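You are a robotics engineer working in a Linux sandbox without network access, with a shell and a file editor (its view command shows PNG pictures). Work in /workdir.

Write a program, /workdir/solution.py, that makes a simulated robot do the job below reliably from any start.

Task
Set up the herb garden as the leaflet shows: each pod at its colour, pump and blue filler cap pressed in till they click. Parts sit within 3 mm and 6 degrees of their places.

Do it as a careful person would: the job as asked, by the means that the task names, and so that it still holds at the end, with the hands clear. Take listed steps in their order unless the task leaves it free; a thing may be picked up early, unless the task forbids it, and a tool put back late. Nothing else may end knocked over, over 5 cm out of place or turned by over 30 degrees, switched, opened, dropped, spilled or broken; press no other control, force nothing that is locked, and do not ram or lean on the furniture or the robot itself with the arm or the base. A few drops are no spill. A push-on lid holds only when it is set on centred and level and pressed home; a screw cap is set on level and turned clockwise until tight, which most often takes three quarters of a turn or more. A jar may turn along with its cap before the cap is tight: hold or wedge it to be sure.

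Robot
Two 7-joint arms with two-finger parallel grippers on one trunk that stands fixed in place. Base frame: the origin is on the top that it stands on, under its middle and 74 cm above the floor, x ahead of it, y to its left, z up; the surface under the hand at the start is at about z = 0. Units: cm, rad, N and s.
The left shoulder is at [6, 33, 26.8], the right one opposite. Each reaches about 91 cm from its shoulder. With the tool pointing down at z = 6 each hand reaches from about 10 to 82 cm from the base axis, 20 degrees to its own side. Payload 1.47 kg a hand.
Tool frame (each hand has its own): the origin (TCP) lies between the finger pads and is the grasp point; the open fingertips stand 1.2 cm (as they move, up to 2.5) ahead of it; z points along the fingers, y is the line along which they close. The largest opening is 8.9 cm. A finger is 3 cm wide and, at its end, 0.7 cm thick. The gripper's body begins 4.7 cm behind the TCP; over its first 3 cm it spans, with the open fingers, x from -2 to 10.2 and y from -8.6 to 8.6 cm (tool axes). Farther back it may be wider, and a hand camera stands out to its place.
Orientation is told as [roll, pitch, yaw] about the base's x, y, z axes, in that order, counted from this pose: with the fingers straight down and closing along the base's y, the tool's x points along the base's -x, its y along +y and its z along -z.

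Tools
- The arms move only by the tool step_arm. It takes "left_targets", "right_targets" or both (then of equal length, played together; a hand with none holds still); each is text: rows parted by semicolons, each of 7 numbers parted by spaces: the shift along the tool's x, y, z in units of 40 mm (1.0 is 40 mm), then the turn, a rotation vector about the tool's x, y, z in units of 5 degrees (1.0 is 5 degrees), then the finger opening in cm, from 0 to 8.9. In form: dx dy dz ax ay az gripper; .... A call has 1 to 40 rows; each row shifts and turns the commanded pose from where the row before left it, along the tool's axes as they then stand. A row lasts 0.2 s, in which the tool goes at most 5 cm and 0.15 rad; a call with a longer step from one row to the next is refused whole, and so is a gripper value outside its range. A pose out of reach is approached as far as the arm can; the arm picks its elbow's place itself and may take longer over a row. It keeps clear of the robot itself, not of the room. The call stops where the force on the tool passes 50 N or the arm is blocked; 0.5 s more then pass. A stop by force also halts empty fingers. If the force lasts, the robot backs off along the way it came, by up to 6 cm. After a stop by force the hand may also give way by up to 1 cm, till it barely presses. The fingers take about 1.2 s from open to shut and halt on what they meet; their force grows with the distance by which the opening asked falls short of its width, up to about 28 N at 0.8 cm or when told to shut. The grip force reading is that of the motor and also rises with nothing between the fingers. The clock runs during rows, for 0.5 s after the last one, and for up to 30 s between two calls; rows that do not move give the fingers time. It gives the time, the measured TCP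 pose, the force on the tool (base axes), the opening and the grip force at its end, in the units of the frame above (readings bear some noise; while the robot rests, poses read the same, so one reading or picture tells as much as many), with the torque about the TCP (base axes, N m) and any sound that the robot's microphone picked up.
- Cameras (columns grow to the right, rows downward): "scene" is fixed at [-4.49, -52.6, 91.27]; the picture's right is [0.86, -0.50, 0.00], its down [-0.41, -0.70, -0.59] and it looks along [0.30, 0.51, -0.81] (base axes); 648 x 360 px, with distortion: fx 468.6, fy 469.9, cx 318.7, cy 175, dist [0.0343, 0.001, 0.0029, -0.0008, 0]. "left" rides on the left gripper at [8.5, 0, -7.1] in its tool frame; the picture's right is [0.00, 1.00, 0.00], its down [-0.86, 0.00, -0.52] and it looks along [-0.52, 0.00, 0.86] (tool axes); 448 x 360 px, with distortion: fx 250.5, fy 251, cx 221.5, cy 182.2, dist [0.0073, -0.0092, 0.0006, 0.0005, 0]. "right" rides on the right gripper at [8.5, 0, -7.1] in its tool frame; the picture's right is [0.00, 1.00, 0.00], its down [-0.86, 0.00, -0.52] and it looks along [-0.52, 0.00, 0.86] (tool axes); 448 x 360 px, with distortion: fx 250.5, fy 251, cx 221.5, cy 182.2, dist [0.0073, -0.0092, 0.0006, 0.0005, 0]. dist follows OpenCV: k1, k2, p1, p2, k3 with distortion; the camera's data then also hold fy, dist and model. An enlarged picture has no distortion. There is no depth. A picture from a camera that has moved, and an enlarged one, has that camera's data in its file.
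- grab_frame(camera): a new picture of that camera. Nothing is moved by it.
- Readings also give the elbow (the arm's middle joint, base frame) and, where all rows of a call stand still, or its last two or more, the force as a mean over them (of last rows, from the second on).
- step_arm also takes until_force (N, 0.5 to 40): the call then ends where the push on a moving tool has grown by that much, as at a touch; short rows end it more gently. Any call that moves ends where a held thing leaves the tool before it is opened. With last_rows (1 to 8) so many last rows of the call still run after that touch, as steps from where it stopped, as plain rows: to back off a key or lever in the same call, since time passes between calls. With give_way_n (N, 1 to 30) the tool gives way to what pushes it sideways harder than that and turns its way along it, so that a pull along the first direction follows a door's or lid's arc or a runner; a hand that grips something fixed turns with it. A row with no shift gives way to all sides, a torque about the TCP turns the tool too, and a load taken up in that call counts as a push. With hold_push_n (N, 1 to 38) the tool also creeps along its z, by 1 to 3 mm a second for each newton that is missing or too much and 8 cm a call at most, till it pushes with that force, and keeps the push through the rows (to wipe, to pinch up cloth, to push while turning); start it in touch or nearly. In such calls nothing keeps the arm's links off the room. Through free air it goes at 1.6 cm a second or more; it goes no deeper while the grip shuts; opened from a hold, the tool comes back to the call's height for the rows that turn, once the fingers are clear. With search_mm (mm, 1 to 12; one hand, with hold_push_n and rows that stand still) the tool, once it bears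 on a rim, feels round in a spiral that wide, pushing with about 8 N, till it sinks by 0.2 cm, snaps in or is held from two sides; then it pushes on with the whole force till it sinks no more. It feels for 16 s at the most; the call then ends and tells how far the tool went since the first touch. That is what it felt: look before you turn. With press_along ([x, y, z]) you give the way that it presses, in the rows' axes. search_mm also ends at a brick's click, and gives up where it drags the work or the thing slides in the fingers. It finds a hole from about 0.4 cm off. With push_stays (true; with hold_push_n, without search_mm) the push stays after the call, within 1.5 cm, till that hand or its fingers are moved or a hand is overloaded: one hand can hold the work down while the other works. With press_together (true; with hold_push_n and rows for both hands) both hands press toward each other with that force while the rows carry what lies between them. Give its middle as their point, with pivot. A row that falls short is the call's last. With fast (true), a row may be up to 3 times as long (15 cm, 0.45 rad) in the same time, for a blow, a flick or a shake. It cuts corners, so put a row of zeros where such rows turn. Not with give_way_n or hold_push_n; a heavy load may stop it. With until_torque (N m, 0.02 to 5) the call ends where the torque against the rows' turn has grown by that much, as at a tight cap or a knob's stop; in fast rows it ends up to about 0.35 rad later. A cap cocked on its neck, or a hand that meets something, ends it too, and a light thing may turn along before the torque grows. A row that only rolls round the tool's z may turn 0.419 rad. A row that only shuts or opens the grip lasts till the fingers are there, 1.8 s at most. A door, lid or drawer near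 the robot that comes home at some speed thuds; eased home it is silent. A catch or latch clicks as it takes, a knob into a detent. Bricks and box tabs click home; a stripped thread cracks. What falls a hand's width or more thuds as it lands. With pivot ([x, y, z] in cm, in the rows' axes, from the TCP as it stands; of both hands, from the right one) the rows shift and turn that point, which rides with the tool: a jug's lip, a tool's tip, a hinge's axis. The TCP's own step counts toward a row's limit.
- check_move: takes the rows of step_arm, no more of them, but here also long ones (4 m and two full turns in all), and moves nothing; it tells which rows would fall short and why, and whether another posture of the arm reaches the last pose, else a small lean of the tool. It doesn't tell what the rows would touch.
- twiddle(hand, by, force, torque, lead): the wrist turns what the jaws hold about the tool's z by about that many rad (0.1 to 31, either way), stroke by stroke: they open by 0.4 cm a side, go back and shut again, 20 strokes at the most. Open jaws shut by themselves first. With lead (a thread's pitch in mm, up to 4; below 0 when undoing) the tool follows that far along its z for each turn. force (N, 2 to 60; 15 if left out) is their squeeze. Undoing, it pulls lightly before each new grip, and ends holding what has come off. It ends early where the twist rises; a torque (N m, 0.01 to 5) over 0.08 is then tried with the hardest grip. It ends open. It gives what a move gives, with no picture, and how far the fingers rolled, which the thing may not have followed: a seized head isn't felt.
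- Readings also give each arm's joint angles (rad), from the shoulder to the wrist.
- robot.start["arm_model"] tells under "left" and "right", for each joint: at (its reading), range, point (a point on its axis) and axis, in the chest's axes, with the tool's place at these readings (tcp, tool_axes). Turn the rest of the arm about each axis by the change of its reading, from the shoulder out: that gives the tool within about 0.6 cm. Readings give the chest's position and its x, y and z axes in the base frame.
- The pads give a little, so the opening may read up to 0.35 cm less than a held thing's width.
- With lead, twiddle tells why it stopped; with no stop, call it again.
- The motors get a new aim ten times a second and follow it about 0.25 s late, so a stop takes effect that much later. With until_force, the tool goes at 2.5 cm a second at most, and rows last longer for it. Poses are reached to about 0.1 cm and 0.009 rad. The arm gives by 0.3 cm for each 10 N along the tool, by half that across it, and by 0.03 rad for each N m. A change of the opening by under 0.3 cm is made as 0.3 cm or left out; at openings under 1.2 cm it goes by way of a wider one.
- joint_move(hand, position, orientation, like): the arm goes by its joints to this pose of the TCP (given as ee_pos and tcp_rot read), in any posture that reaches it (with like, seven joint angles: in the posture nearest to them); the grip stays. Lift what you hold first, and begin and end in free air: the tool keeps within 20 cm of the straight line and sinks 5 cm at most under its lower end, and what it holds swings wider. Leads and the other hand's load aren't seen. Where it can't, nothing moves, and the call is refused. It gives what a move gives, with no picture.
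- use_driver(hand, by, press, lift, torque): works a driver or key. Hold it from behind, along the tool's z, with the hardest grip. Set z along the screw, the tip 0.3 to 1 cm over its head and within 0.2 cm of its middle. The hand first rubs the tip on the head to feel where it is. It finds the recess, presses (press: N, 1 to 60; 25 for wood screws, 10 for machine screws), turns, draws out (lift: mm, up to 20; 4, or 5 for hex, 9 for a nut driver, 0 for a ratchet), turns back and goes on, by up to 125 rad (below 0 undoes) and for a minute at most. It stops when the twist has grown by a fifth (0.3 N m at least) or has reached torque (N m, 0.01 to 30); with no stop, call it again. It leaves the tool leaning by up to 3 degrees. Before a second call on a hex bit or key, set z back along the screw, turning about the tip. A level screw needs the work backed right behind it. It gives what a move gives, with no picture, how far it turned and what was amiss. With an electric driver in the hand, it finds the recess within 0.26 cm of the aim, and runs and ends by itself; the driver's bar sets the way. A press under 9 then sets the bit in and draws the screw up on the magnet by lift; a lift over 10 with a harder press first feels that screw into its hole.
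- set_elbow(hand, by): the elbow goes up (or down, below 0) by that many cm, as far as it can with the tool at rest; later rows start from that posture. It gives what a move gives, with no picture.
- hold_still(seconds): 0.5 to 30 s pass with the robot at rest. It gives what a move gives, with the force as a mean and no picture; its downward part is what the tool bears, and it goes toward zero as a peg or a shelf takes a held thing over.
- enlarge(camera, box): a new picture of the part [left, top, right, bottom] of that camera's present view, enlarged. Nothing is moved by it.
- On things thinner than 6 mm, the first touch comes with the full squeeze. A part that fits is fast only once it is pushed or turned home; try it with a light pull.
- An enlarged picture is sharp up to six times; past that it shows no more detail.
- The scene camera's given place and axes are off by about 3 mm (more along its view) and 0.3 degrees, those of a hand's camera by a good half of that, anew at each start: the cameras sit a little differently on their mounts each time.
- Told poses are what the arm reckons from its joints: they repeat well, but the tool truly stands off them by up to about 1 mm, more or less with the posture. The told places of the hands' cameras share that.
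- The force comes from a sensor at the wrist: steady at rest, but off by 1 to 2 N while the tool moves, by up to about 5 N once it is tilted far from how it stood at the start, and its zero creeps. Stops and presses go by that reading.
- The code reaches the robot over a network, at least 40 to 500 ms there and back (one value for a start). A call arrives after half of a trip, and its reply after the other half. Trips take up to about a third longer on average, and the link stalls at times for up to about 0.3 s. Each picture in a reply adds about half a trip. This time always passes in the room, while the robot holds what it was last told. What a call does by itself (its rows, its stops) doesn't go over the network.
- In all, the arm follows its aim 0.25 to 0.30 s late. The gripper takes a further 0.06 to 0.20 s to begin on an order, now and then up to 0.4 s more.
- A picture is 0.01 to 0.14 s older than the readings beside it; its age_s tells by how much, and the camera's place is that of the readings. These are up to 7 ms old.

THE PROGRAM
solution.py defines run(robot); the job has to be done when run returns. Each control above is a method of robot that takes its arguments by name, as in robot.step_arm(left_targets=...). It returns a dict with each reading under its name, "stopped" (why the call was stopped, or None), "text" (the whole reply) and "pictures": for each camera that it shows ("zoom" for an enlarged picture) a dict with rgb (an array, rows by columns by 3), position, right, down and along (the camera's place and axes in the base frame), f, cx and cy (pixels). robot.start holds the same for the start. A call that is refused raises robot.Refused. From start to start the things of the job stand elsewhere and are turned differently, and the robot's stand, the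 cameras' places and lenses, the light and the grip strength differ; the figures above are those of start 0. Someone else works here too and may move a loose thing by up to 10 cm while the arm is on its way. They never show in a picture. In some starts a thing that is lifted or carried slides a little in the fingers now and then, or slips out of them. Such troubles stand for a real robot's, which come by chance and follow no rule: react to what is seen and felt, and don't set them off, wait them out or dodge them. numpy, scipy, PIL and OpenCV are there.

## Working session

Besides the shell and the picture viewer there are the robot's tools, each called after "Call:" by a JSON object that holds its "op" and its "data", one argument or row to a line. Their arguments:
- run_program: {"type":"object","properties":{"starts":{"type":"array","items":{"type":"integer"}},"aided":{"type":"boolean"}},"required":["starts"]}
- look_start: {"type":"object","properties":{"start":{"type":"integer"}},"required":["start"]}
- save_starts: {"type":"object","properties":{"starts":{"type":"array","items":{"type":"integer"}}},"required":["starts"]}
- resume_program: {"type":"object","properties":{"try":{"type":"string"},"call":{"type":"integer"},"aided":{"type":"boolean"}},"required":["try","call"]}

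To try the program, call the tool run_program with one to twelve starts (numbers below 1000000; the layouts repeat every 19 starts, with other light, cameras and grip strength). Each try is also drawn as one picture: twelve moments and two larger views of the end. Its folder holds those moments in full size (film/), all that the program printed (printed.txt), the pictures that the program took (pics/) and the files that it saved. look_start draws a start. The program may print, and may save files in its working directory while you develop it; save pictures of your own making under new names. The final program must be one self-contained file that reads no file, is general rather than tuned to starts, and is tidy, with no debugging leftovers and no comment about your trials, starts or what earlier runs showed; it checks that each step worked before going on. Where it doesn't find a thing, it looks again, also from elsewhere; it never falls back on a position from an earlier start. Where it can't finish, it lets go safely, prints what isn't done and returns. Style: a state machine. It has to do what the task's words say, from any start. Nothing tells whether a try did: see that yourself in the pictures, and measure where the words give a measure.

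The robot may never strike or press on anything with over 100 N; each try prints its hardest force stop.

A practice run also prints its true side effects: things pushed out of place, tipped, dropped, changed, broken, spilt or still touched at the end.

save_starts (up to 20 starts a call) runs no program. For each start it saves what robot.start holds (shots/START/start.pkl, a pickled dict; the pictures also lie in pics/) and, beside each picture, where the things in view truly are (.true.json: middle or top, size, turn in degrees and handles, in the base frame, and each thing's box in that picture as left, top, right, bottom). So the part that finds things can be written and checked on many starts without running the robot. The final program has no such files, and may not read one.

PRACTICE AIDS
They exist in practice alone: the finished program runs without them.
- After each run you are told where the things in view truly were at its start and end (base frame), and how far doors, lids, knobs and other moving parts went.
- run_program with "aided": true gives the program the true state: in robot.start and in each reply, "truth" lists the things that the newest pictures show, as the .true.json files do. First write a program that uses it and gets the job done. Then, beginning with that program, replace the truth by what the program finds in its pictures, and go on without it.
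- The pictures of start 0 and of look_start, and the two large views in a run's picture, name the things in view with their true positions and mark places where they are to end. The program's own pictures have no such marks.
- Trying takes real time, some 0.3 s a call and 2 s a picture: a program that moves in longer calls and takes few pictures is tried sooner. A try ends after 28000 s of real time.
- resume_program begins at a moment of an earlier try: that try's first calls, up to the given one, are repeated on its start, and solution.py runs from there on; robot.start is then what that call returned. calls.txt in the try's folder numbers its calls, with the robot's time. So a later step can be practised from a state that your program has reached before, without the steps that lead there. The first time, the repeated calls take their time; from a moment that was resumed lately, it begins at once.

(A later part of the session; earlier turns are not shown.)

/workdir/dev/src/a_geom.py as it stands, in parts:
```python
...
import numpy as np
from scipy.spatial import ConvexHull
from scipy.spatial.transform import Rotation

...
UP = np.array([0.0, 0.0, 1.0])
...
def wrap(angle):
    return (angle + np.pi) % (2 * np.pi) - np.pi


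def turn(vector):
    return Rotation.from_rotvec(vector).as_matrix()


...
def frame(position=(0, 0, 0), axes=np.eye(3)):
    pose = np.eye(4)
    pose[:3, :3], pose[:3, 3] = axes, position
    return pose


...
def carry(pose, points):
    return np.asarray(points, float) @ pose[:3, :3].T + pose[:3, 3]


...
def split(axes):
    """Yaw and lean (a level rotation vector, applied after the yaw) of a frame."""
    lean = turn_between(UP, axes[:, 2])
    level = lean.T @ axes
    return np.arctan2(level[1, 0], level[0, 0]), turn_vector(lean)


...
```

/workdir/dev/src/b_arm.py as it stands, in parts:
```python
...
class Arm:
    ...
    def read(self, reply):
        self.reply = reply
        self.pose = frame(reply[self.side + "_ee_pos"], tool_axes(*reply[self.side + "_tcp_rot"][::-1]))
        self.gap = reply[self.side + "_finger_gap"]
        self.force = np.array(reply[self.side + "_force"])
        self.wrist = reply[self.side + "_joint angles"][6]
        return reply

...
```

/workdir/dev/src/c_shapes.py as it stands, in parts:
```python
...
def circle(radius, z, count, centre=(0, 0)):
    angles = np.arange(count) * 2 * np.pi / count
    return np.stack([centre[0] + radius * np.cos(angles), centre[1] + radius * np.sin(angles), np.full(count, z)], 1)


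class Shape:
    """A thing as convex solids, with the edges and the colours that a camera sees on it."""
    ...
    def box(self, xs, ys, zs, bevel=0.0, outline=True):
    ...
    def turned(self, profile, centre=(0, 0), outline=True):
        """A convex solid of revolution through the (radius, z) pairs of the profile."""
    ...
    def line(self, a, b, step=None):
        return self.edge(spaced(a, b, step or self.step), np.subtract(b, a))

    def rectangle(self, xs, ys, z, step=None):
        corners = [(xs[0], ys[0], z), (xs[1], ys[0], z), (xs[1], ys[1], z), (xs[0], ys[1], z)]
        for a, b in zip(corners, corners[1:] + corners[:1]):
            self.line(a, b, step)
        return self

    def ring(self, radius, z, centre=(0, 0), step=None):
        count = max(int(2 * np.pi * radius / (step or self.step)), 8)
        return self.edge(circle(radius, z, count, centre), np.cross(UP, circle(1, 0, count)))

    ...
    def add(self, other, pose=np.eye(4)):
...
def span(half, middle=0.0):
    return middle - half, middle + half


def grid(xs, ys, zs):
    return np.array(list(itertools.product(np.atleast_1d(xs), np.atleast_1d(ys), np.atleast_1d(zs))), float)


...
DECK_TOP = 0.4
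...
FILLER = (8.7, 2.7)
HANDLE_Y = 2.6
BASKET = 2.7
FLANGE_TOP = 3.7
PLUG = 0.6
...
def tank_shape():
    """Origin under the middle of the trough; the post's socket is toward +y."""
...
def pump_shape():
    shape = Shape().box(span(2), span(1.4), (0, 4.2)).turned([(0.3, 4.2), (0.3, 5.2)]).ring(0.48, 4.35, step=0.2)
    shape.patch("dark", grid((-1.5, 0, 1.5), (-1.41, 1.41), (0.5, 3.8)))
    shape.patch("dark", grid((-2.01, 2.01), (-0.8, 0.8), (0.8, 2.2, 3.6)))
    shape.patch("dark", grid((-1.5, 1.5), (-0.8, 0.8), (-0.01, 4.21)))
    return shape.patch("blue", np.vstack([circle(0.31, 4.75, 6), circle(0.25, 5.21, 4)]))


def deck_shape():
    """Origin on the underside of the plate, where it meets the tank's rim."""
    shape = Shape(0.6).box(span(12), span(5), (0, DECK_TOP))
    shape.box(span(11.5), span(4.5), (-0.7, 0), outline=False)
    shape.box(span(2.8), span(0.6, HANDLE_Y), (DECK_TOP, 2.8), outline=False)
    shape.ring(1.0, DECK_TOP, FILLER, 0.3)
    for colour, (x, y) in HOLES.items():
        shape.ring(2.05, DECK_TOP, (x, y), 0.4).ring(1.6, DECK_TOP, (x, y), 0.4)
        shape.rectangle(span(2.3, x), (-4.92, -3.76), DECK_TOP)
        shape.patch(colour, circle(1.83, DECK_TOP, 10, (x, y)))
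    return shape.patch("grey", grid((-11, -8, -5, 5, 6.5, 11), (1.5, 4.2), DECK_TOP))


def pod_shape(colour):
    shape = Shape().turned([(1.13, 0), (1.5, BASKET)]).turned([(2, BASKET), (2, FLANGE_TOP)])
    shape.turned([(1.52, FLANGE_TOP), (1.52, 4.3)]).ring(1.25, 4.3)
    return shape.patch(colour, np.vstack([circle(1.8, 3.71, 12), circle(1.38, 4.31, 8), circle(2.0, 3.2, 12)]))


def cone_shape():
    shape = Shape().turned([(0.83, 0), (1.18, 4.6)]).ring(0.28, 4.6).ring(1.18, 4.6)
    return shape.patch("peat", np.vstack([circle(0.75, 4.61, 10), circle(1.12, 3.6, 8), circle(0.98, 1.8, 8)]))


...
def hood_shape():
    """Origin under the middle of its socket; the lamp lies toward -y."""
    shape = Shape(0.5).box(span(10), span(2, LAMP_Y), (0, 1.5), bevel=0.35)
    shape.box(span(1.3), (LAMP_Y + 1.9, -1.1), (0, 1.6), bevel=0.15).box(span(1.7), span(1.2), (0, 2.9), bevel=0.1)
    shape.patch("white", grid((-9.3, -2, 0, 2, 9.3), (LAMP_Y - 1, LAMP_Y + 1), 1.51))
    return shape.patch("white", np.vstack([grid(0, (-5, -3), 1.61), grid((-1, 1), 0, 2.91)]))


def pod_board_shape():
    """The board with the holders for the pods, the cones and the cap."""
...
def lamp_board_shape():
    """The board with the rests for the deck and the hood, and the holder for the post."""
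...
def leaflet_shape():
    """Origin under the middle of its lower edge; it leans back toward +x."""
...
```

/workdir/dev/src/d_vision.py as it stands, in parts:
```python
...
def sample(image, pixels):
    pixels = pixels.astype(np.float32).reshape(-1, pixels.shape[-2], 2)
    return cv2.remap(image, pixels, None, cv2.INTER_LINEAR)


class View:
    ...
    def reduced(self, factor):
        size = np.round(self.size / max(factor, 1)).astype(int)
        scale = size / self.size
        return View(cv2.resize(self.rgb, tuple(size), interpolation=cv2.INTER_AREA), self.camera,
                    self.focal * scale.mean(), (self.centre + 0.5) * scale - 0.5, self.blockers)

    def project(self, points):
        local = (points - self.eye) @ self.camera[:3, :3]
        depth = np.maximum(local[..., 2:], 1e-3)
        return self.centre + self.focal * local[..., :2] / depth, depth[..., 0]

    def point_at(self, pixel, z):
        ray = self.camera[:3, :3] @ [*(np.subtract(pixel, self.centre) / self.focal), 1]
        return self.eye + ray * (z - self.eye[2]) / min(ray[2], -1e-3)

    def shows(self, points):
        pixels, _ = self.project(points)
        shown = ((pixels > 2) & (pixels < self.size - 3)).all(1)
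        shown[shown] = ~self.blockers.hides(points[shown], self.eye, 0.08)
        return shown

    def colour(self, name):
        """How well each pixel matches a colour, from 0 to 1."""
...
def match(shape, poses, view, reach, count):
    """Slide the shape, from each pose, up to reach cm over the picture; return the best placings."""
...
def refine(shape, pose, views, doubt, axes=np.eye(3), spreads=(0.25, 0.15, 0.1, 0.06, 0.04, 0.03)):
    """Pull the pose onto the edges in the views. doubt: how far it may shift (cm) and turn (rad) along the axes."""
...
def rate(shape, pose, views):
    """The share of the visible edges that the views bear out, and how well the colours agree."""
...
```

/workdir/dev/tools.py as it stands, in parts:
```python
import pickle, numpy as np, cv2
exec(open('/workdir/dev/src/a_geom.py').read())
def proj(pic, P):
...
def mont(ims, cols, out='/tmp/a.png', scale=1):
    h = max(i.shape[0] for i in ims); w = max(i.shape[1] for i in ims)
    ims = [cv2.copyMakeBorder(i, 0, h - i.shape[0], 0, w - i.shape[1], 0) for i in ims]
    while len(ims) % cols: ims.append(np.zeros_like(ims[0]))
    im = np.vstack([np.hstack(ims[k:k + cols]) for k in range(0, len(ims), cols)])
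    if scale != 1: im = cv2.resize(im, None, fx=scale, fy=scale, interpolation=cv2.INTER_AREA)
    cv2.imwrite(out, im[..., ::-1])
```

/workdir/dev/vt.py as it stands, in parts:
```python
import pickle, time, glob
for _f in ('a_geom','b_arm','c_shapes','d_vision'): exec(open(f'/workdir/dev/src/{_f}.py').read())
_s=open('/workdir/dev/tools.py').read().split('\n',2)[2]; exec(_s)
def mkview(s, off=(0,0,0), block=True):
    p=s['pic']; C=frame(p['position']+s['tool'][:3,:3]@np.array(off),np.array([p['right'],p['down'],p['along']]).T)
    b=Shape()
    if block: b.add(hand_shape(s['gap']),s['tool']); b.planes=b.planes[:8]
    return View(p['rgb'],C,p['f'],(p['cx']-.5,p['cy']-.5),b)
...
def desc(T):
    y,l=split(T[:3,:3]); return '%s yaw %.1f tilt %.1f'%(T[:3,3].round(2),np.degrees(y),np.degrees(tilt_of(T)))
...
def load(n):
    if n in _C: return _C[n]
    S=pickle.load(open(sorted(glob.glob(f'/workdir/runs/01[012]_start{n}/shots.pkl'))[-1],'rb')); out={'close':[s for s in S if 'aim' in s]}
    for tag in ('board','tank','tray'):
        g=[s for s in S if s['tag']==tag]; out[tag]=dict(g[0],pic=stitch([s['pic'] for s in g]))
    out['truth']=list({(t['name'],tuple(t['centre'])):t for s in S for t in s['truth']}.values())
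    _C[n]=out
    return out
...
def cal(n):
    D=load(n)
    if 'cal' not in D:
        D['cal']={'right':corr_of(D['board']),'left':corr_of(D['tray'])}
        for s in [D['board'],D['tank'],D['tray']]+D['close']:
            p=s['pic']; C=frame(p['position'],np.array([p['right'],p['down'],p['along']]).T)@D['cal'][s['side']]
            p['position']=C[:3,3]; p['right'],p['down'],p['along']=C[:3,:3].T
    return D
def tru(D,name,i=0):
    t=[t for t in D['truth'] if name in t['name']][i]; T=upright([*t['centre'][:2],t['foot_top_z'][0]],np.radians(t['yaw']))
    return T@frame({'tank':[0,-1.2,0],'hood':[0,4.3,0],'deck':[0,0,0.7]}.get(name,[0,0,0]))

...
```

View /tmp/a.png

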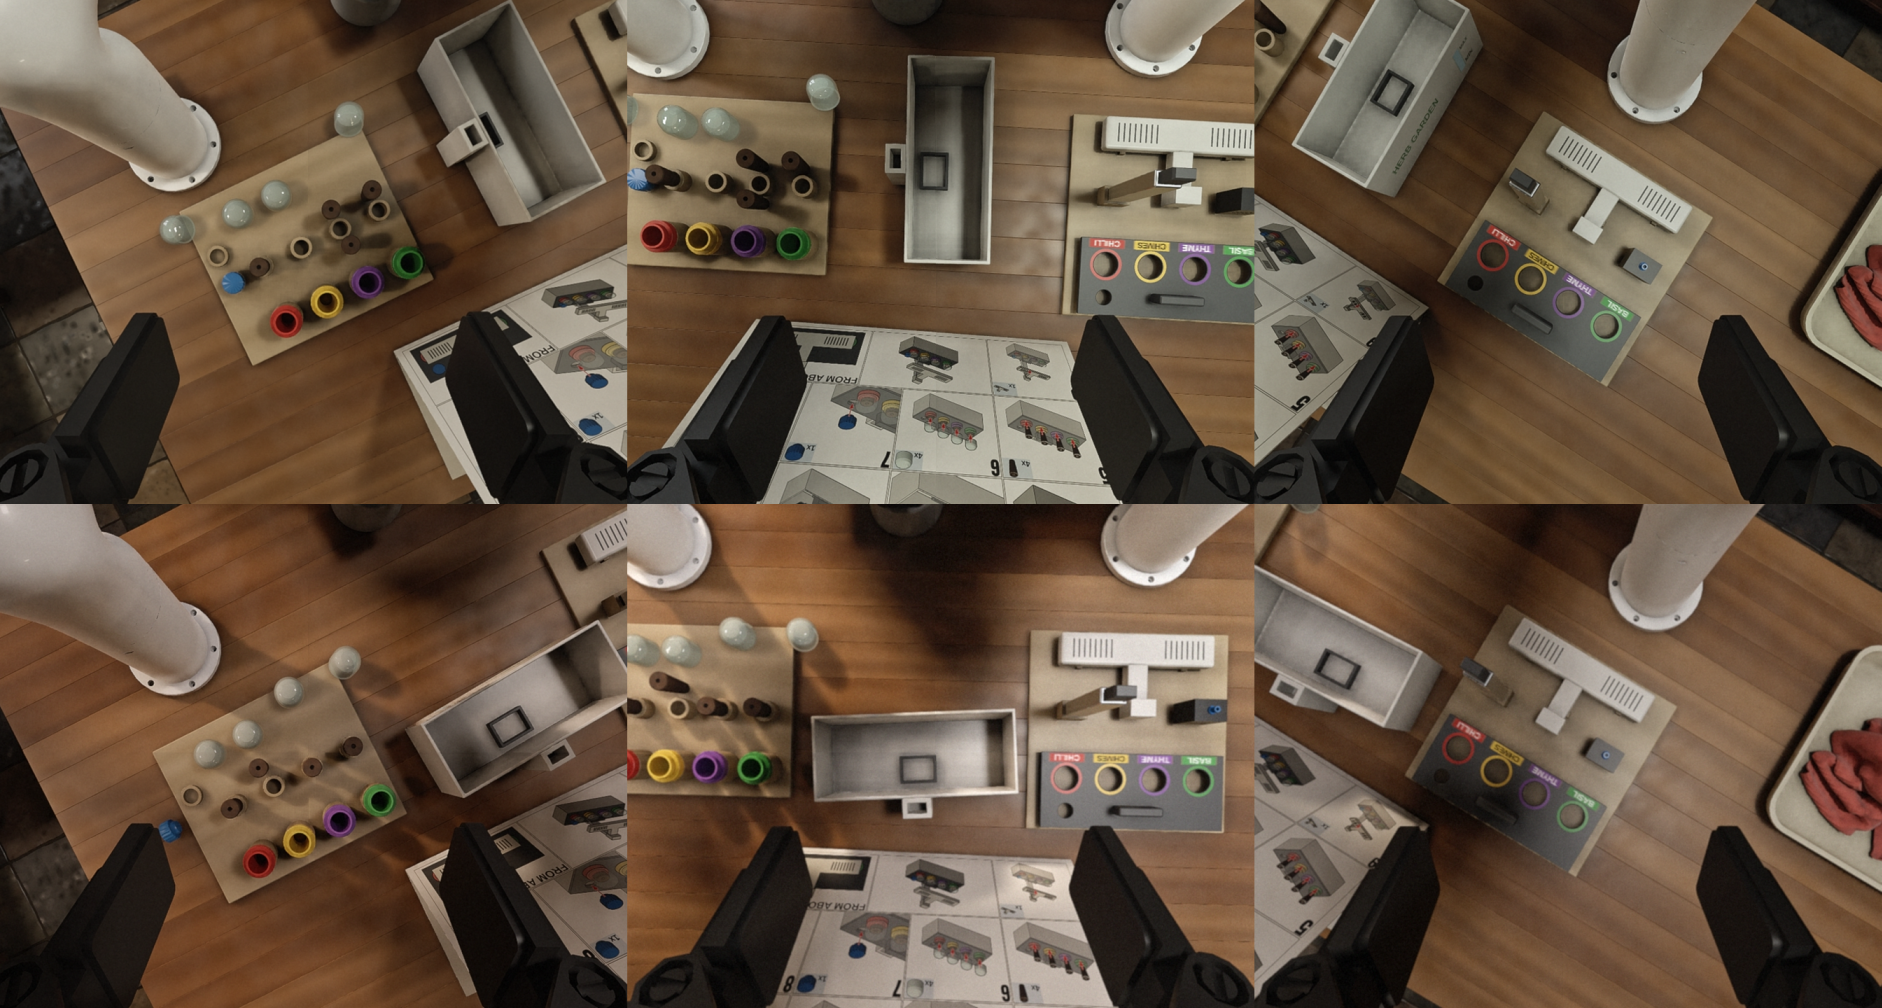

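```bash
cd /workdir/dev; cat > /tmp/o2.py <<'E'
exec(open('/workdir/dev/vt.py').read())
ims=[]
for n in (19,22,31,27):
    D=cal(n)
    print(n,[(s['tag'],s['aim'].round(1)) for s in D['close']][::2])
    ims+=[ (255*(s['pic']['rgb']/255.)**0.75).astype(np.uint8) for s in D['close'] if s['tag'] in('dome','cap')][:6]
mont(ims,6,scale=0.72)
E
python /tmp/o2.py
```

```text
19 []
22 [('dome', array([ 35.9, -40.2,   2. ])), ('dome', array([ 20.5, -13. ,   1.9])), ('cap', array([ 28.2, -39.6,   2. ])), ('pump', array([25.8, 46.7,  3. ]))]
31 [('dome', array([ 18.9, -13.7,   1.9])), ('dome', array([ 18.9, -22.2,   2.3])), ('cap', array([ 27.3, -44.9,   2. ])), ('pump', array([29.9, 38.2,  3. ]))]
27 [('dome', array([ 21.4, -16.8,   2.1])), ('dome', array([ 21. , -26.4,   2.1])), ('cap', array([ 37.8, -40.8,   2. ])), ('pump', array([34.7, 34.9,  3. ]))]
```

View /tmp/a.png

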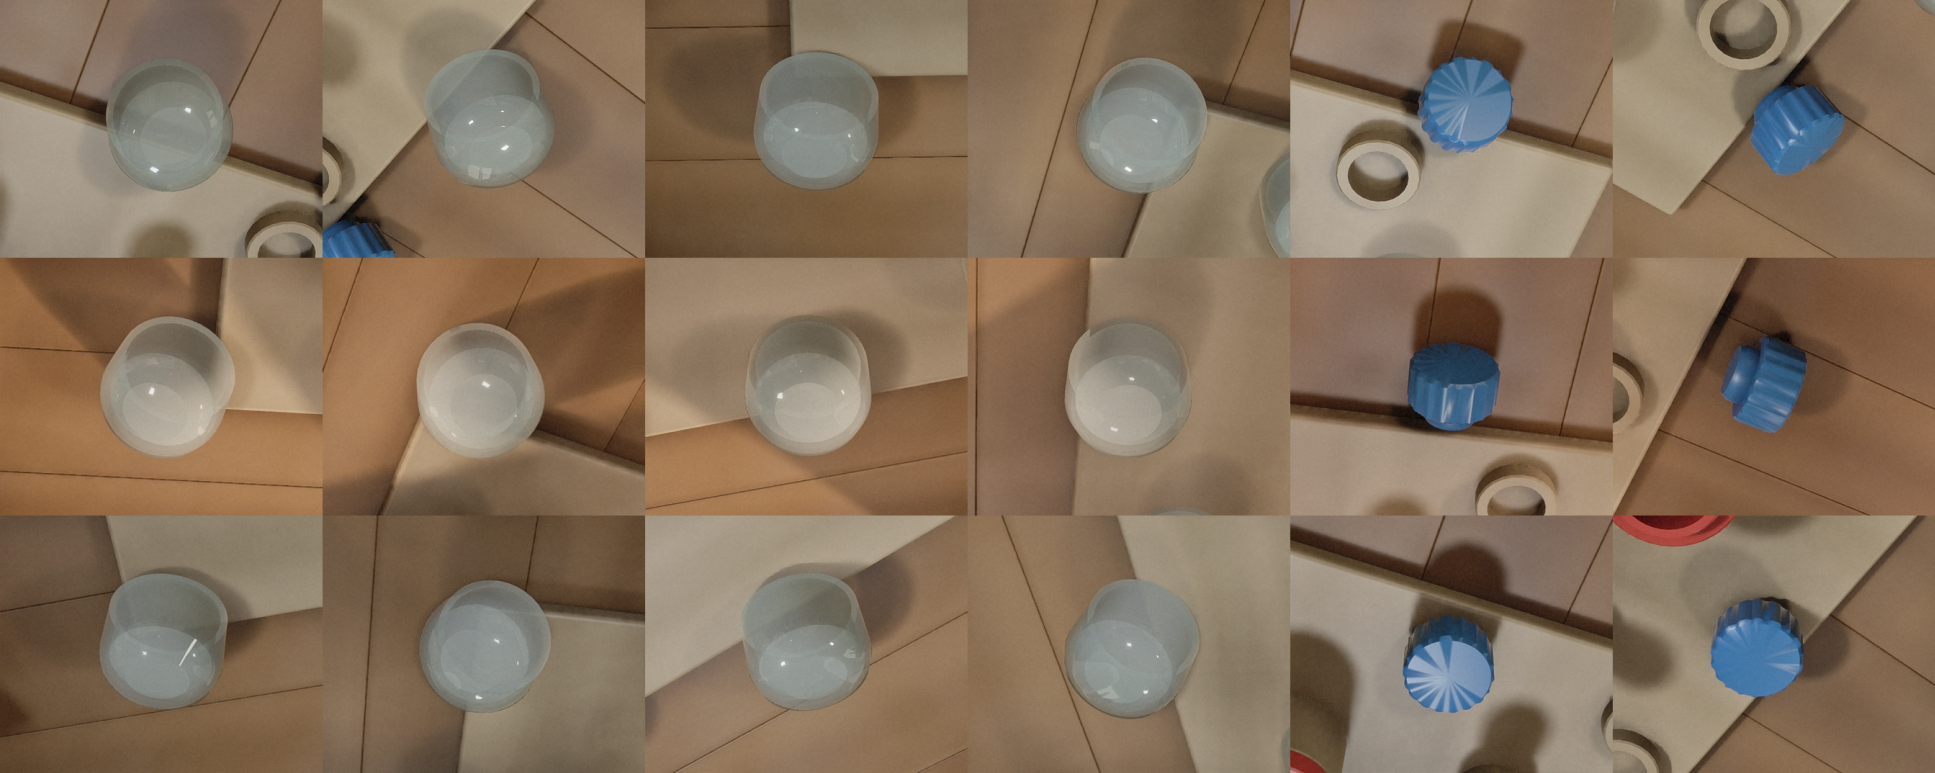

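```bash
cd /workdir/dev; python - <<'E'
s=open('src/c_shapes.py').read()
s=s.replace("HANDLE_Y = 2.6","HANDLE_Y = 2.4").replace("FLANGE_TOP = 3.7","FLANGE_TOP = 3.66")
s=s.replace('''    shape = Shape().box(span(2), span(1.4), (0, 4.2)).turned([(0.3, 4.2), (0.3, 5.2)]).ring(0.48, 4.35, step=0.2)
''','''    shape = Shape().box(span(2), span(1.4), (0, 4.05)).rectangle(span(2), span(1.4), 4.05)
    shape.turned([(0.28, 4.05), (0.28, 5.2)]).ring(0.5, 4.25, step=0.2)
    for x, y, _ in grid(np.add.outer(np.linspace(-1.2, 1.2, 7), (-0.08, 0.08)).ravel(), (-1.4, 1.4), 0):
        shape.line((x, y, 1.2), (x, y, 3.0), 0.9)
''').replace("(-0.8, 0.8), (-0.01, 4.21)))","(-0.8, 0.8), (-0.01, 4.06)))")
s=s.replace("shape.ring(2.05, DECK_TOP, (x, y), 0.4).ring(1.6, DECK_TOP, (x, y), 0.4)","shape.ring(2.08, DECK_TOP, (x, y), 0.4).ring(1.63, DECK_TOP, (x, y), 0.4)")
s=s.replace('''    shape = Shape().turned([(1.13, 0), (1.5, BASKET)]).turned([(2, BASKET), (2, FLANGE_TOP)])
    shape.turned([(1.52, FLANGE_TOP), (1.52, 4.3)]).ring(1.25, 4.3)''','''    shape = Shape().turned([(1.06, 0), (1.55, BASKET)]).turned([(2, BASKET), (2, FLANGE_TOP)]).ring(2, FLANGE_TOP)
    shape.turned([(1.46, FLANGE_TOP), (1.46, 4.3)]).ring(1.46, 4.3).ring(1.23, 4.3)''')
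s=s.replace("Shape().turned([(0.83, 0), (1.18, 4.6)]).ring(0.28, 4.6).ring(1.18, 4.6)","Shape().turned([(0.75, 0), (1.16, 4.6)]).ring(0.24, 4.6).ring(1.16, 4.6)")
open('src/c_shapes.py','w').write(s)
s=open('src/a_geom.py').read().replace("from scipy.spatial import ConvexHull\n","")
open('src/a_geom.py','w').write(s)
E
cat > src/e_things.py <<'E'


# ---------------------------------------------------------------- the things and where they are

class Thing:
    """Something on the table: how it looks, how it may rest, and where it was last seen."""

    def __init__(self, name, shape, colour, size, rests=(), turns=1, perch=0.6):
        self.name, self.shape, self.colour, self.size, self.perch = name, shape, colour, size, perch
        self.turns = turns
        self.rests = [np.eye(3)] + [turn(np.radians(rest)) for rest in rests]
        self.middle = (shape.skin.min(0) + shape.skin.max(0)) / 2
        self.radius = np.linalg.norm(shape.skin - self.middle, axis=1).max()
        self.pose = None

    def centre(self):
        return carry(self.pose, self.middle)

    def attitudes(self):
        """The ways it may be turned at rest."""
        count = int(2 * np.pi * self.radius / max(1.2 * self.shape.step, 0.8))
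        for rest in self.rests:
            alike = 1 if abs(rest[2, 2]) < 0.999 else self.turns or count
            for yaw in np.arange(0, count / alike) * 2 * np.pi / count:
                yield turn(UP * yaw) @ rest

    def height_at(self, axes):
        return -((self.shape.skin - self.middle) @ axes[2]).min()


def spots(view, colour, size, z, count):
    """Places at height z where the colour gathers over about size cm, the fullest first."""
    small = view.reduced(size / 8 * view.focal / (view.eye[2] - z))
    like = small.colour(colour).copy()
    rows, columns = np.nonzero(like > 0.05)
    points = small.point_at(np.c_[columns, rows], z)
    like[rows, columns] *= on_table(points) & small.shows(points)
    like = cv2.GaussianBlur(like, (0, 0), 2.5)
    rows, columns = np.nonzero((like >= cv2.dilate(like, np.ones((7, 7)))) & (like > 0.08))
    order = np.argsort(-like[rows, columns])[:count]
    return small.point_at(np.c_[columns, rows][order], z)


def on_table(points):
    return (points[..., 0] > 2) & (points[..., 0] < 75) & (np.abs(points[..., 1]) < 68)


def merit(shape, pose, views):
    edges, colours = rate(shape, pose, views)
    return edges * (0.4 + 0.6 * colours)


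def candidates(thing, view, floor, count):
    """Poses in which the thing may be resting in the view, with their merits."""
    found = []
    for spot in spots(view, thing.colour, thing.size, floor + thing.perch + thing.height_at(np.eye(3)), count):
        poses = []
        for axes in thing.attitudes():
            middle = view.point_at(view.project(spot)[0], floor + thing.perch + thing.height_at(axes))
            poses.append(frame(middle - axes @ thing.middle, axes))
        lean = 0.15 / max(thing.radius - 3, 1)
        doubt = (0.5, 0.5, 0.4, lean, lean, 0.1)
        fits = [refine(thing.shape, pose, [view], doubt, spreads=(0.3, 0.15, 0.07))
                for pose in match(thing.shape, poses, view, 0.7 * thing.radius, 3)]
        found.append(max(((merit(thing.shape, pose, [view]), pose) for pose in fits), key=lambda pair: pair[0]))
    return sorted(found, key=lambda pair: -pair[0])
E
python - <<'E'
s=open('/workdir/dev/src/d_vision.py').read()
s=s.replace('''    def point_at(self, pixel, z):
        ray = self.camera[:3, :3] @ [*(np.subtract(pixel, self.centre) / self.focal), 1]
        return self.eye + ray * (z - self.eye[2]) / min(ray[2], -1e-3)
''','''    def point_at(self, pixels, z):
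        rays = (pixels - self.centre) / self.focal @ self.camera[:3, :2].T + self.camera[:3, 2]
        return self.eye + rays * (z - self.eye[2]) / np.minimum(rays[..., 2:], -1e-3)
''')
open('/workdir/dev/src/d_vision.py','w').write(s)
s=open('/workdir/dev/vt.py').read().replace("'d_vision')","'d_vision','e_things')")
open('/workdir/dev/vt.py','w').write(s)
E
cat > /tmp/f1.py <<'E'
exec(open('/workdir/dev/vt.py').read())
import sys
TH={'leaflet':(Thing('leaflet',leaflet_shape(),'white',20,perch=0),'tank'),
'tank':(Thing('tank',tank_shape(),'white',14,perch=0),'tank'),
'podboard':(Thing('pb',pod_board_shape(),'board',22,perch=0),'board'),
'lampboard':(Thing('lb',lamp_board_shape(),'board',22,perch=0),'tray'),
'deck':(Thing('deck',deck_shape(),'grey',12,perch=1.3),'tray'),
'hood':(Thing('hood',hood_shape(),'white',8,perch=1.5),'tray')}
for name in sys.argv[2:]:
  t,tag=TH[name]
  for n in eval(sys.argv[1]):
    D=cal(n); v=mkview(D[tag]); t0=time.time()
    c=candidates(t,v,0,4)
    e=''
    if name in('tank','deck','hood') and c:
        T=tru(D,name); e='err %s %.1f'%((c[0][1][:3,3]-T[:3,3]).round(2),np.degrees(wrap(split(c[0][1][:3,:3])[0]-split(T[:3,:3])[0])))
    print(name,n,'%.1fs'%(time.time()-t0),[round(m,2) for m,_ in c],desc(c[0][1]) if c else None,e)
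E
python /tmp/f1.py "range(20,25)" tank deck hood podboard lampboard
```

```text
tank 20 0.7s [np.float64(0.69), np.float64(0.12), np.float64(0.09), np.float64(0.05)] [26.38 14.57 -0.08] yaw 33.8 tilt 0.1 err [-0.09 -0.14 -0.08] -0.2
tank 21 0.7s [np.float64(0.55), np.float64(0.18), np.float64(0.17), np.float64(0.04)] [26.9   7.45 -0.25] yaw -171.7 tilt 1.0 err [-0.43  0.06 -0.25] 0.3
tank 22 0.7s [np.float64(0.76), np.float64(0.16), np.float64(0.11), np.float64(0.05)] [ 3.239e+01  5.190e+00 -2.000e-02] yaw -149.6 tilt 0.2 err [ 0.09  0.15 -0.02] 0.4
tank 23 0.7s [np.float64(0.64), np.float64(0.2), np.float64(0.17), np.float64(0.05)] [33.29  1.4   0.11] yaw -90.8 tilt 0.7 err [-0.11 -0.22  0.11] 0.2
tank 24 0.7s [np.float64(0.69), np.float64(0.18), np.float64(0.11), np.float64(0.06)] [37.92 -3.07 -0.07] yaw -97.0 tilt 0.5 err [-0.09  0.09 -0.07] 0.0
deck 20 1.1s [np.float64(0.76), np.float64(0.13), np.float64(0.09), np.float64(0.04)] [37.51 46.36  1.67] yaw -85.0 tilt 0.7 err [-0.09 -0.04 -0.03] -0.0
deck 21 1.2s [np.float64(0.83), np.float64(0.12), np.float64(0.09), np.float64(0.05)] [46.59 34.59  1.31] yaw -19.9 tilt 3.6 err [-0.31 -0.01  0.71] 0.1
deck 22 1.3s [np.float64(0.87), np.float64(0.2), np.float64(0.12), np.float64(0.06)] [47.9  39.87  1.4 ] yaw 3.1 tilt 3.4 err [0.   0.27 0.7 ] 0.1
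deck 23 1.1s [np.float64(0.8), np.float64(0.11), np.float64(0.09), np.float64(0.07)] [37.98 31.12  1.65] yaw -91.0 tilt 0.5 err [-0.02 -0.18 -0.05] -0.0
deck 24 1.1s [np.float64(0.21), np.float64(0.13), np.float64(0.12), np.float64(0.04)] [41.33 32.13  1.85] yaw 86.5 tilt 0.1 err [-2.97  6.03  0.15] 179.5
hood 20 0.6s [np.float64(0.6), np.float64(0.35), np.float64(0.19), np.float64(0.15)] [26.58 45.48  0.99] yaw -85.0 tilt 0.2 err [-0.31  0.01 -0.51] 0.0
hood 21 0.5s [np.float64(0.81), np.float64(0.45), np.float64(0.3), np.float64(0.29)] [30.54 31.39  1.36] yaw -96.2 tilt 1.2 err [-0.33 -0.16 -0.14] -0.2
hood 22 0.5s [np.float64(0.84), np.float64(0.42), np.float64(0.3), np.float64(0.21)] [31.65 34.22  1.25] yaw -85.9 tilt 0.4 err [-0.04  0.12 -0.25] 0.1
hood 23 0.5s [np.float64(0.64), np.float64(0.38), np.float64(0.37), np.float64(0.37)] [27.07 31.25  1.3 ] yaw -90.7 tilt 1.9 err [-0.13 -0.27 -0.2 ] 0.3
hood 24 0.5s [np.float64(0.31), np.float64(0.3), np.float64(0.29), np.float64(0.29)] [60.69  3.54  1.66] yaw 175.1 tilt 0.3 err [ 27.2  -23.24   0.16] -91.9
podboard 20 0.3s [np.float64(0.32), np.float64(0.08)] [ 3.291e+01 -1.325e+01  1.000e-02] yaw -85.2 tilt 0.3 
podboard 21 0.3s [np.float64(0.51), np.float64(0.14)] [ 2.763e+01 -2.671e+01  2.000e-02] yaw -93.2 tilt 0.2 
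podboard 22 0.2s [np.float64(0.45)] [ 33.47 -25.34   0.04] yaw -88.6 tilt 0.6 
podboard 23 0.2s [np.float64(0.46)] [ 30.31 -26.98   0.11] yaw -88.2 tilt 0.3 
podboard 24 0.5s [np.float64(0.45), np.float64(0.29), np.float64(0.13)] [ 31.17 -32.1    0.09] yaw -93.3 tilt 0.4 
lampboard 20 0.2s [np.float64(0.58), np.float64(0.27)] [29.53 45.63 -0.49] yaw -85.4 tilt 1.3 
lampboard 21 0.2s [np.float64(0.58), np.float64(0.15)] [33.34 31.08 -0.13] yaw -96.3 tilt 0.3 
lampboard 22 0.2s [np.float64(0.56), np.float64(0.08)] [34.49 34.43 -0.1 ] yaw -85.9 tilt 0.3 
lampboard 23 0.1s [np.float64(0.5)] [29.94 31.24 -0.28] yaw -90.9 tilt 0.8 
lampboard 24 0.3s [np.float64(0.28), np.float64(0.25), np.float64(0.03)] [37.59 -0.77 -0.25] yaw 176.0 tilt 1.0 
```

```bash
cd /workdir/dev; cat > /tmp/o3.py <<'E'
exec(open('/workdir/dev/vt.py').read())
ims=[]
for n in range(20,38):
    D=cal(n)
    for t in ('board','tray'):
        im=cv2.resize(D[t]['pic']['rgb'],None,fx=.36,fy=.36,interpolation=cv2.INTER_AREA); cv2.putText(im,str(n),(3,16),0,0.55,(255,255,0),2); ims.append(im)
mont(ims,6)
E
python /tmp/o3.py
```

```text
(no output)
```

View /tmp/a.png

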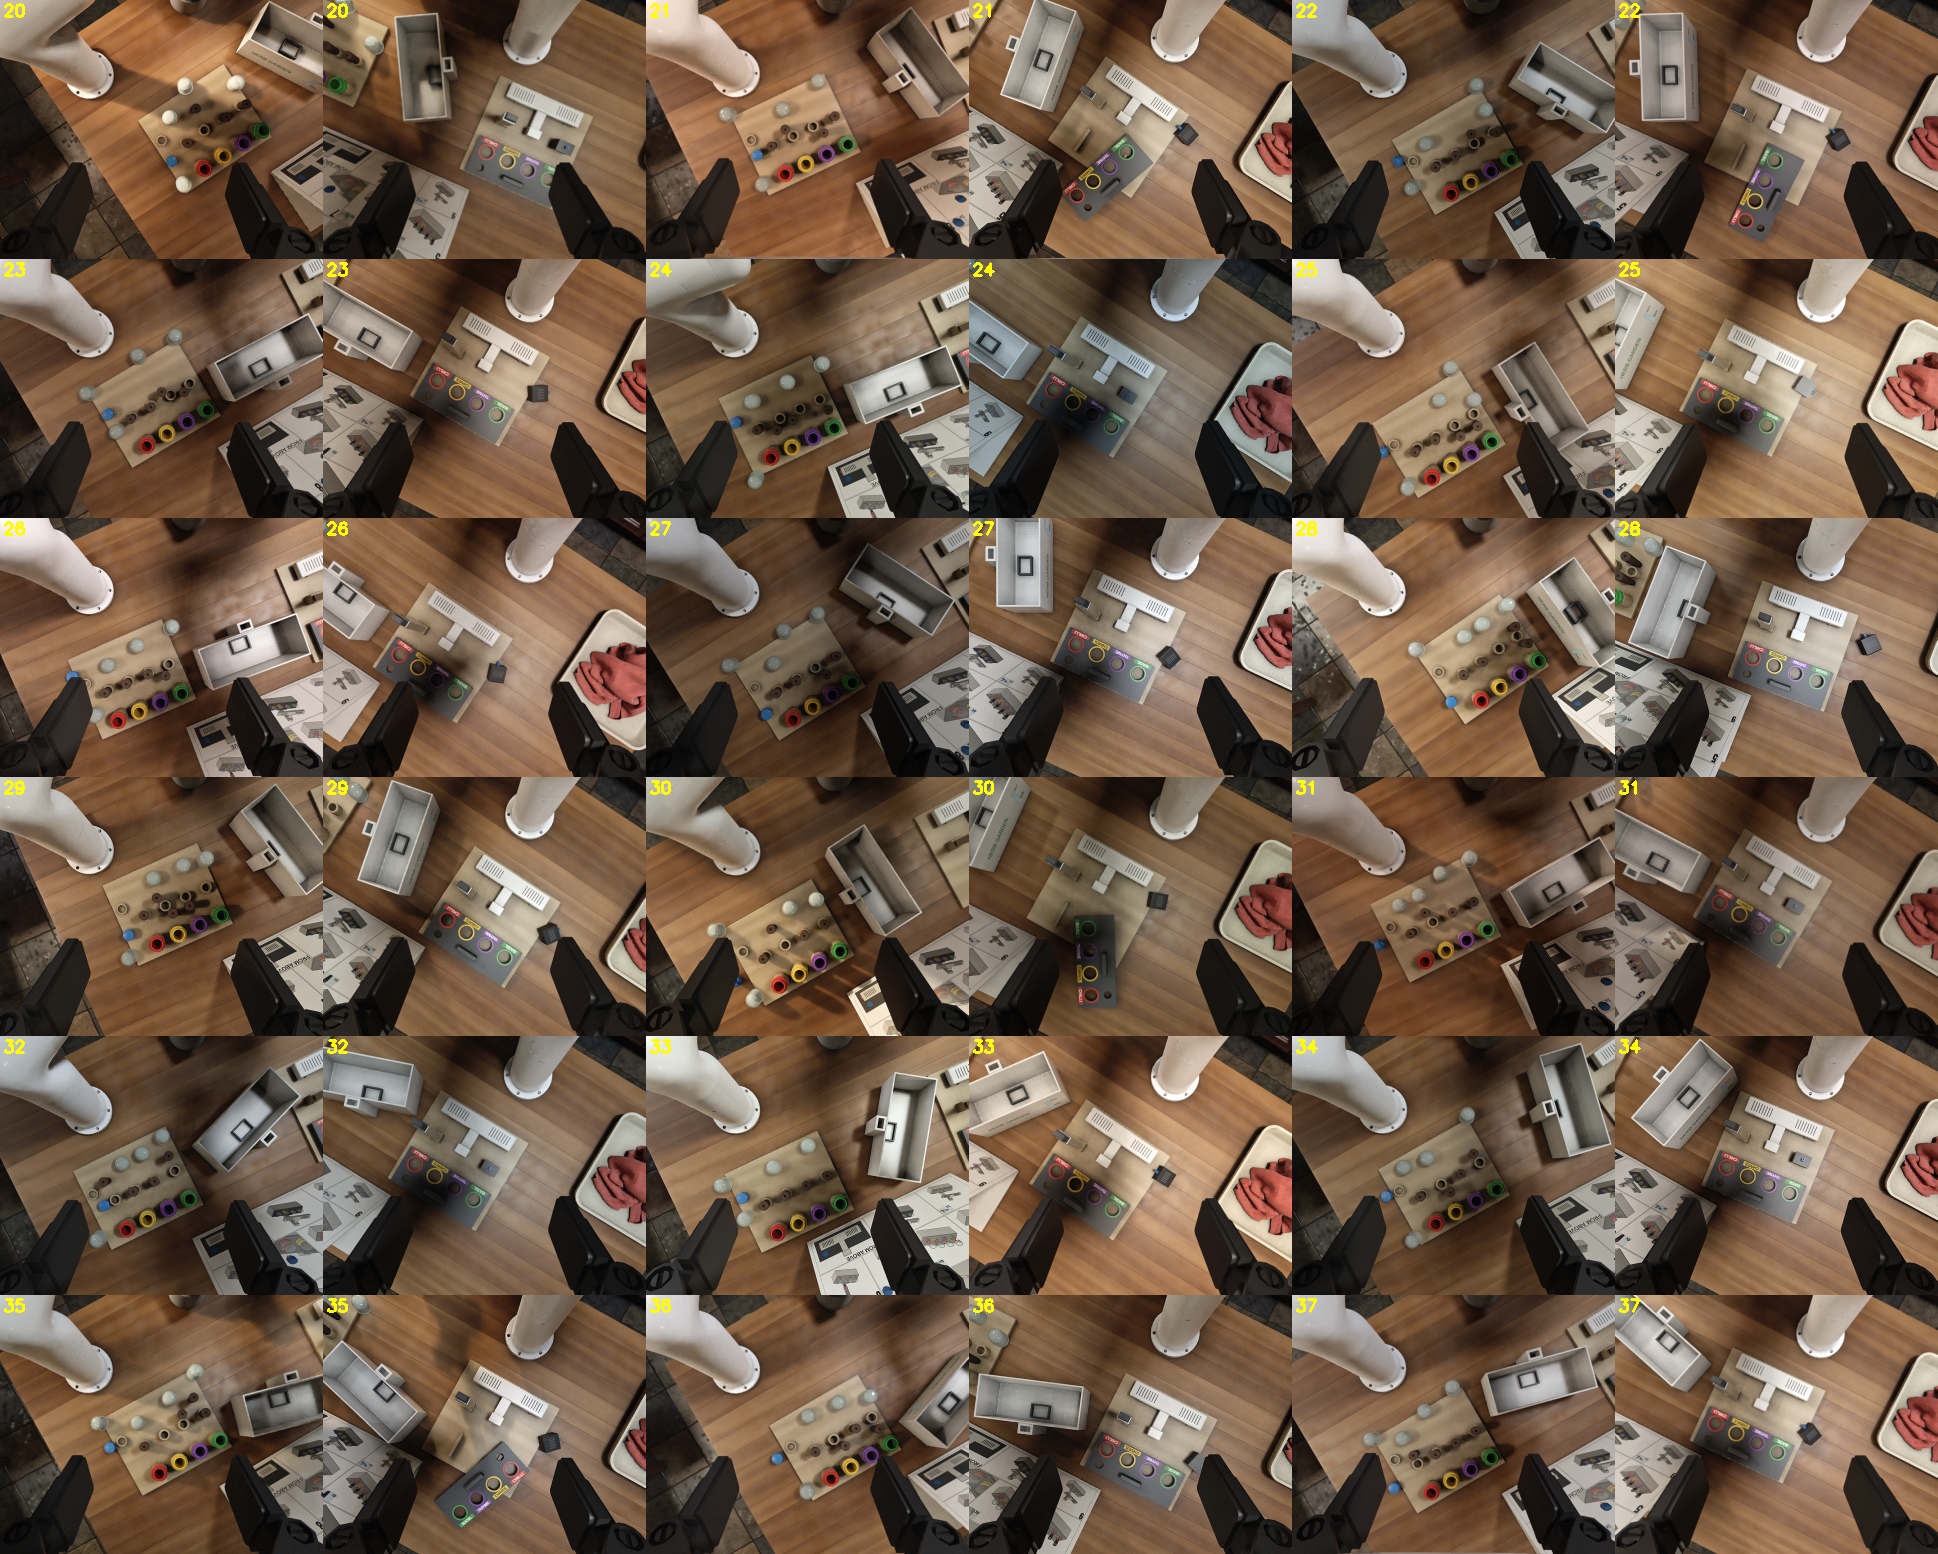

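```bash
cd /workdir/dev; cat > /tmp/w1.py <<'E'
exec(open('/workdir/dev/vt.py').read())
np.set_printoptions(precision=2,suppress=True,linewidth=200)
def wg(px):
    l=np.log(px.astype(float)+8); return np.c_[l[:,0]-l[:,2],l[:,1]-(l[:,0]+l[:,2])/2,px.mean(1)]
def at(v,P):
    P=P[v.shows(P)]
    if not len(P): return np.full(3,np.nan)
    return np.median(wg(sample(cv2.GaussianBlur(v.rgb,(0,0),1),v.project(P)[0])[0]),0)
rows=[]
for n in range(19,38):
    D=cal(n)
    for tag in('board','tank','tray'):
        v=mkview(D[tag]); T=tru(D,'tank')
        table=at(v,grid(np.linspace(12,45,30),np.linspace(-50,50,60),0))
        rim=at(v,carry(T,tank_shape().patches['white']))
        b=(6,-33) if tag=='board' else (6,33)
        base=at(v,circle(5.3,1.0,24,b)[[0,1,2,3,4,5,19,20,21,22,23]])
        sm=cv2.resize(v.rgb,(224,180),interpolation=cv2.INTER_AREA).reshape(-1,3); a=wg(sm); a=a[(a[:,2]>70)&(sm.max(1)<250)]
        cool=a[a[:,0]<np.percentile(a[:,0],15)]
        rows.append(np.r_[table,rim,base,np.median(cool,0)])
        if n in(20,24,25,27,30,33): print(n,tag,rows[-1])
r=np.array(rows); print('mean',np.nanmean(r,0)); print('std',np.nanstd(r,0))
for k,nm in((0,'table'),(6,'base'),(9,'cool')): print(nm,'rim-ref',np.nanmean(r[:,3:5]-r[:,k:k+2],0),np.nanstd(r[:,3:5]-r[:,k:k+2],0))
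S=pickle.load(open('/workdir/runs/011_start24/shots.pkl','rb'))
for tag in('board','tray'):
    g=[s['pic']['rgb'].astype(float) for s in S if s['tag']==tag]; print(g[0][:,-10:].mean((0,1))/g[2][:,:10].mean((0,1)),g[0][-8:].mean((0,1))/g[1][:8].mean((0,1)))
E
python /tmp/w1.py
```

```text
20 board [  0.67   0.03  96.     0.19   0.01 200.33   0.11  -0.01 186.67   0.19   0.01 157.33]
20 tank [  0.52   0.03  99.5    0.1    0.01 186.5    0.09   0.01 131.67   0.1    0.02 159.67]
20 tray [  0.45   0.03  85.33   0.19   0.02 141.5    0.06   0.01 156.33   0.08   0.01 141.33]
24 board [  0.42   0.04  97.5    0.05   0.02 191.5    0.03   0.02 195.67   0.04   0.02 183.33]
24 tank [  0.24   0.03  90.67  -0.1    0.02 147.    -0.17   0.01 211.33  -0.15   0.02 134.67]
24 tray [  0.2    0.04  91.67  -0.13   0.02 160.83  -0.16   0.01 193.67  -0.12   0.02 151.33]
25 board [  0.5    0.02 108.33   0.13   0.   165.     0.05  -0.   208.67   0.09   0.   174.67]
25 tank [  0.45   0.03 122.33   0.14   0.02 141.83   0.02   0.   234.67   0.05   0.01 199.67]
25 tray [  0.38   0.04 138.83   0.05   0.01 229.33   0.02   0.01 245.     0.08   0.02 192.5 ]
27 board [  0.41   0.02  68.67   0.05   0.   111.83   0.01  -0.   158.33   0.    -0.   157.33]
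27 tank [  0.31   0.01 114.     0.12   0.   107.17   0.     0.   208.    -0.02  -0.   166.5 ]
27 tray [  0.25   0.01 114.33   0.     0.   212.17  -0.03  -0.   205.67  -0.01   0.   176.67]
30 board [  0.5    0.04  89.67   0.2    0.02 124.33   0.07   0.01 164.     0.1    0.02 153.33]
30 tank [  0.46   0.04  94.33   0.17   0.02 129.67   0.01   0.02 222.     0.04   0.02 152.67]
30 tray [  0.41   0.05  92.5    0.08   0.02 179.33   0.04   0.02 193.67   0.11   0.03 128.67]
33 board [  0.45   0.04 107.67   0.03   0.02 219.17   0.02   0.01 216.     0.03   0.02 212.33]
33 tank [  0.48   0.01 122.67   0.17   0.   139.83   0.05   0.01 250.     0.12   0.   186.  ]
33 tray [  0.44   0.02 133.67   0.12   0.   225.67   0.02   0.   253.33   0.14   0.01 186.67]
mean [  0.41   0.02 103.54   0.09   0.01 166.37   0.02   0.   201.57   0.05   0.01 165.16]
std [ 0.09  0.01 14.46  0.07  0.01 33.11  0.06  0.01 27.9   0.06  0.01 19.79]
table rim-ref [-0.32 -0.01] [0.06 0.01]
base rim-ref [0.06 0.01] [0.04 0.  ]
cool rim-ref [0.04 0.  ] [0.04 0.  ]
[1.04 1.05 1.07] [0.91 0.89 0.87]
[1. 1. 1.] [0.94 0.94 0.94]
```

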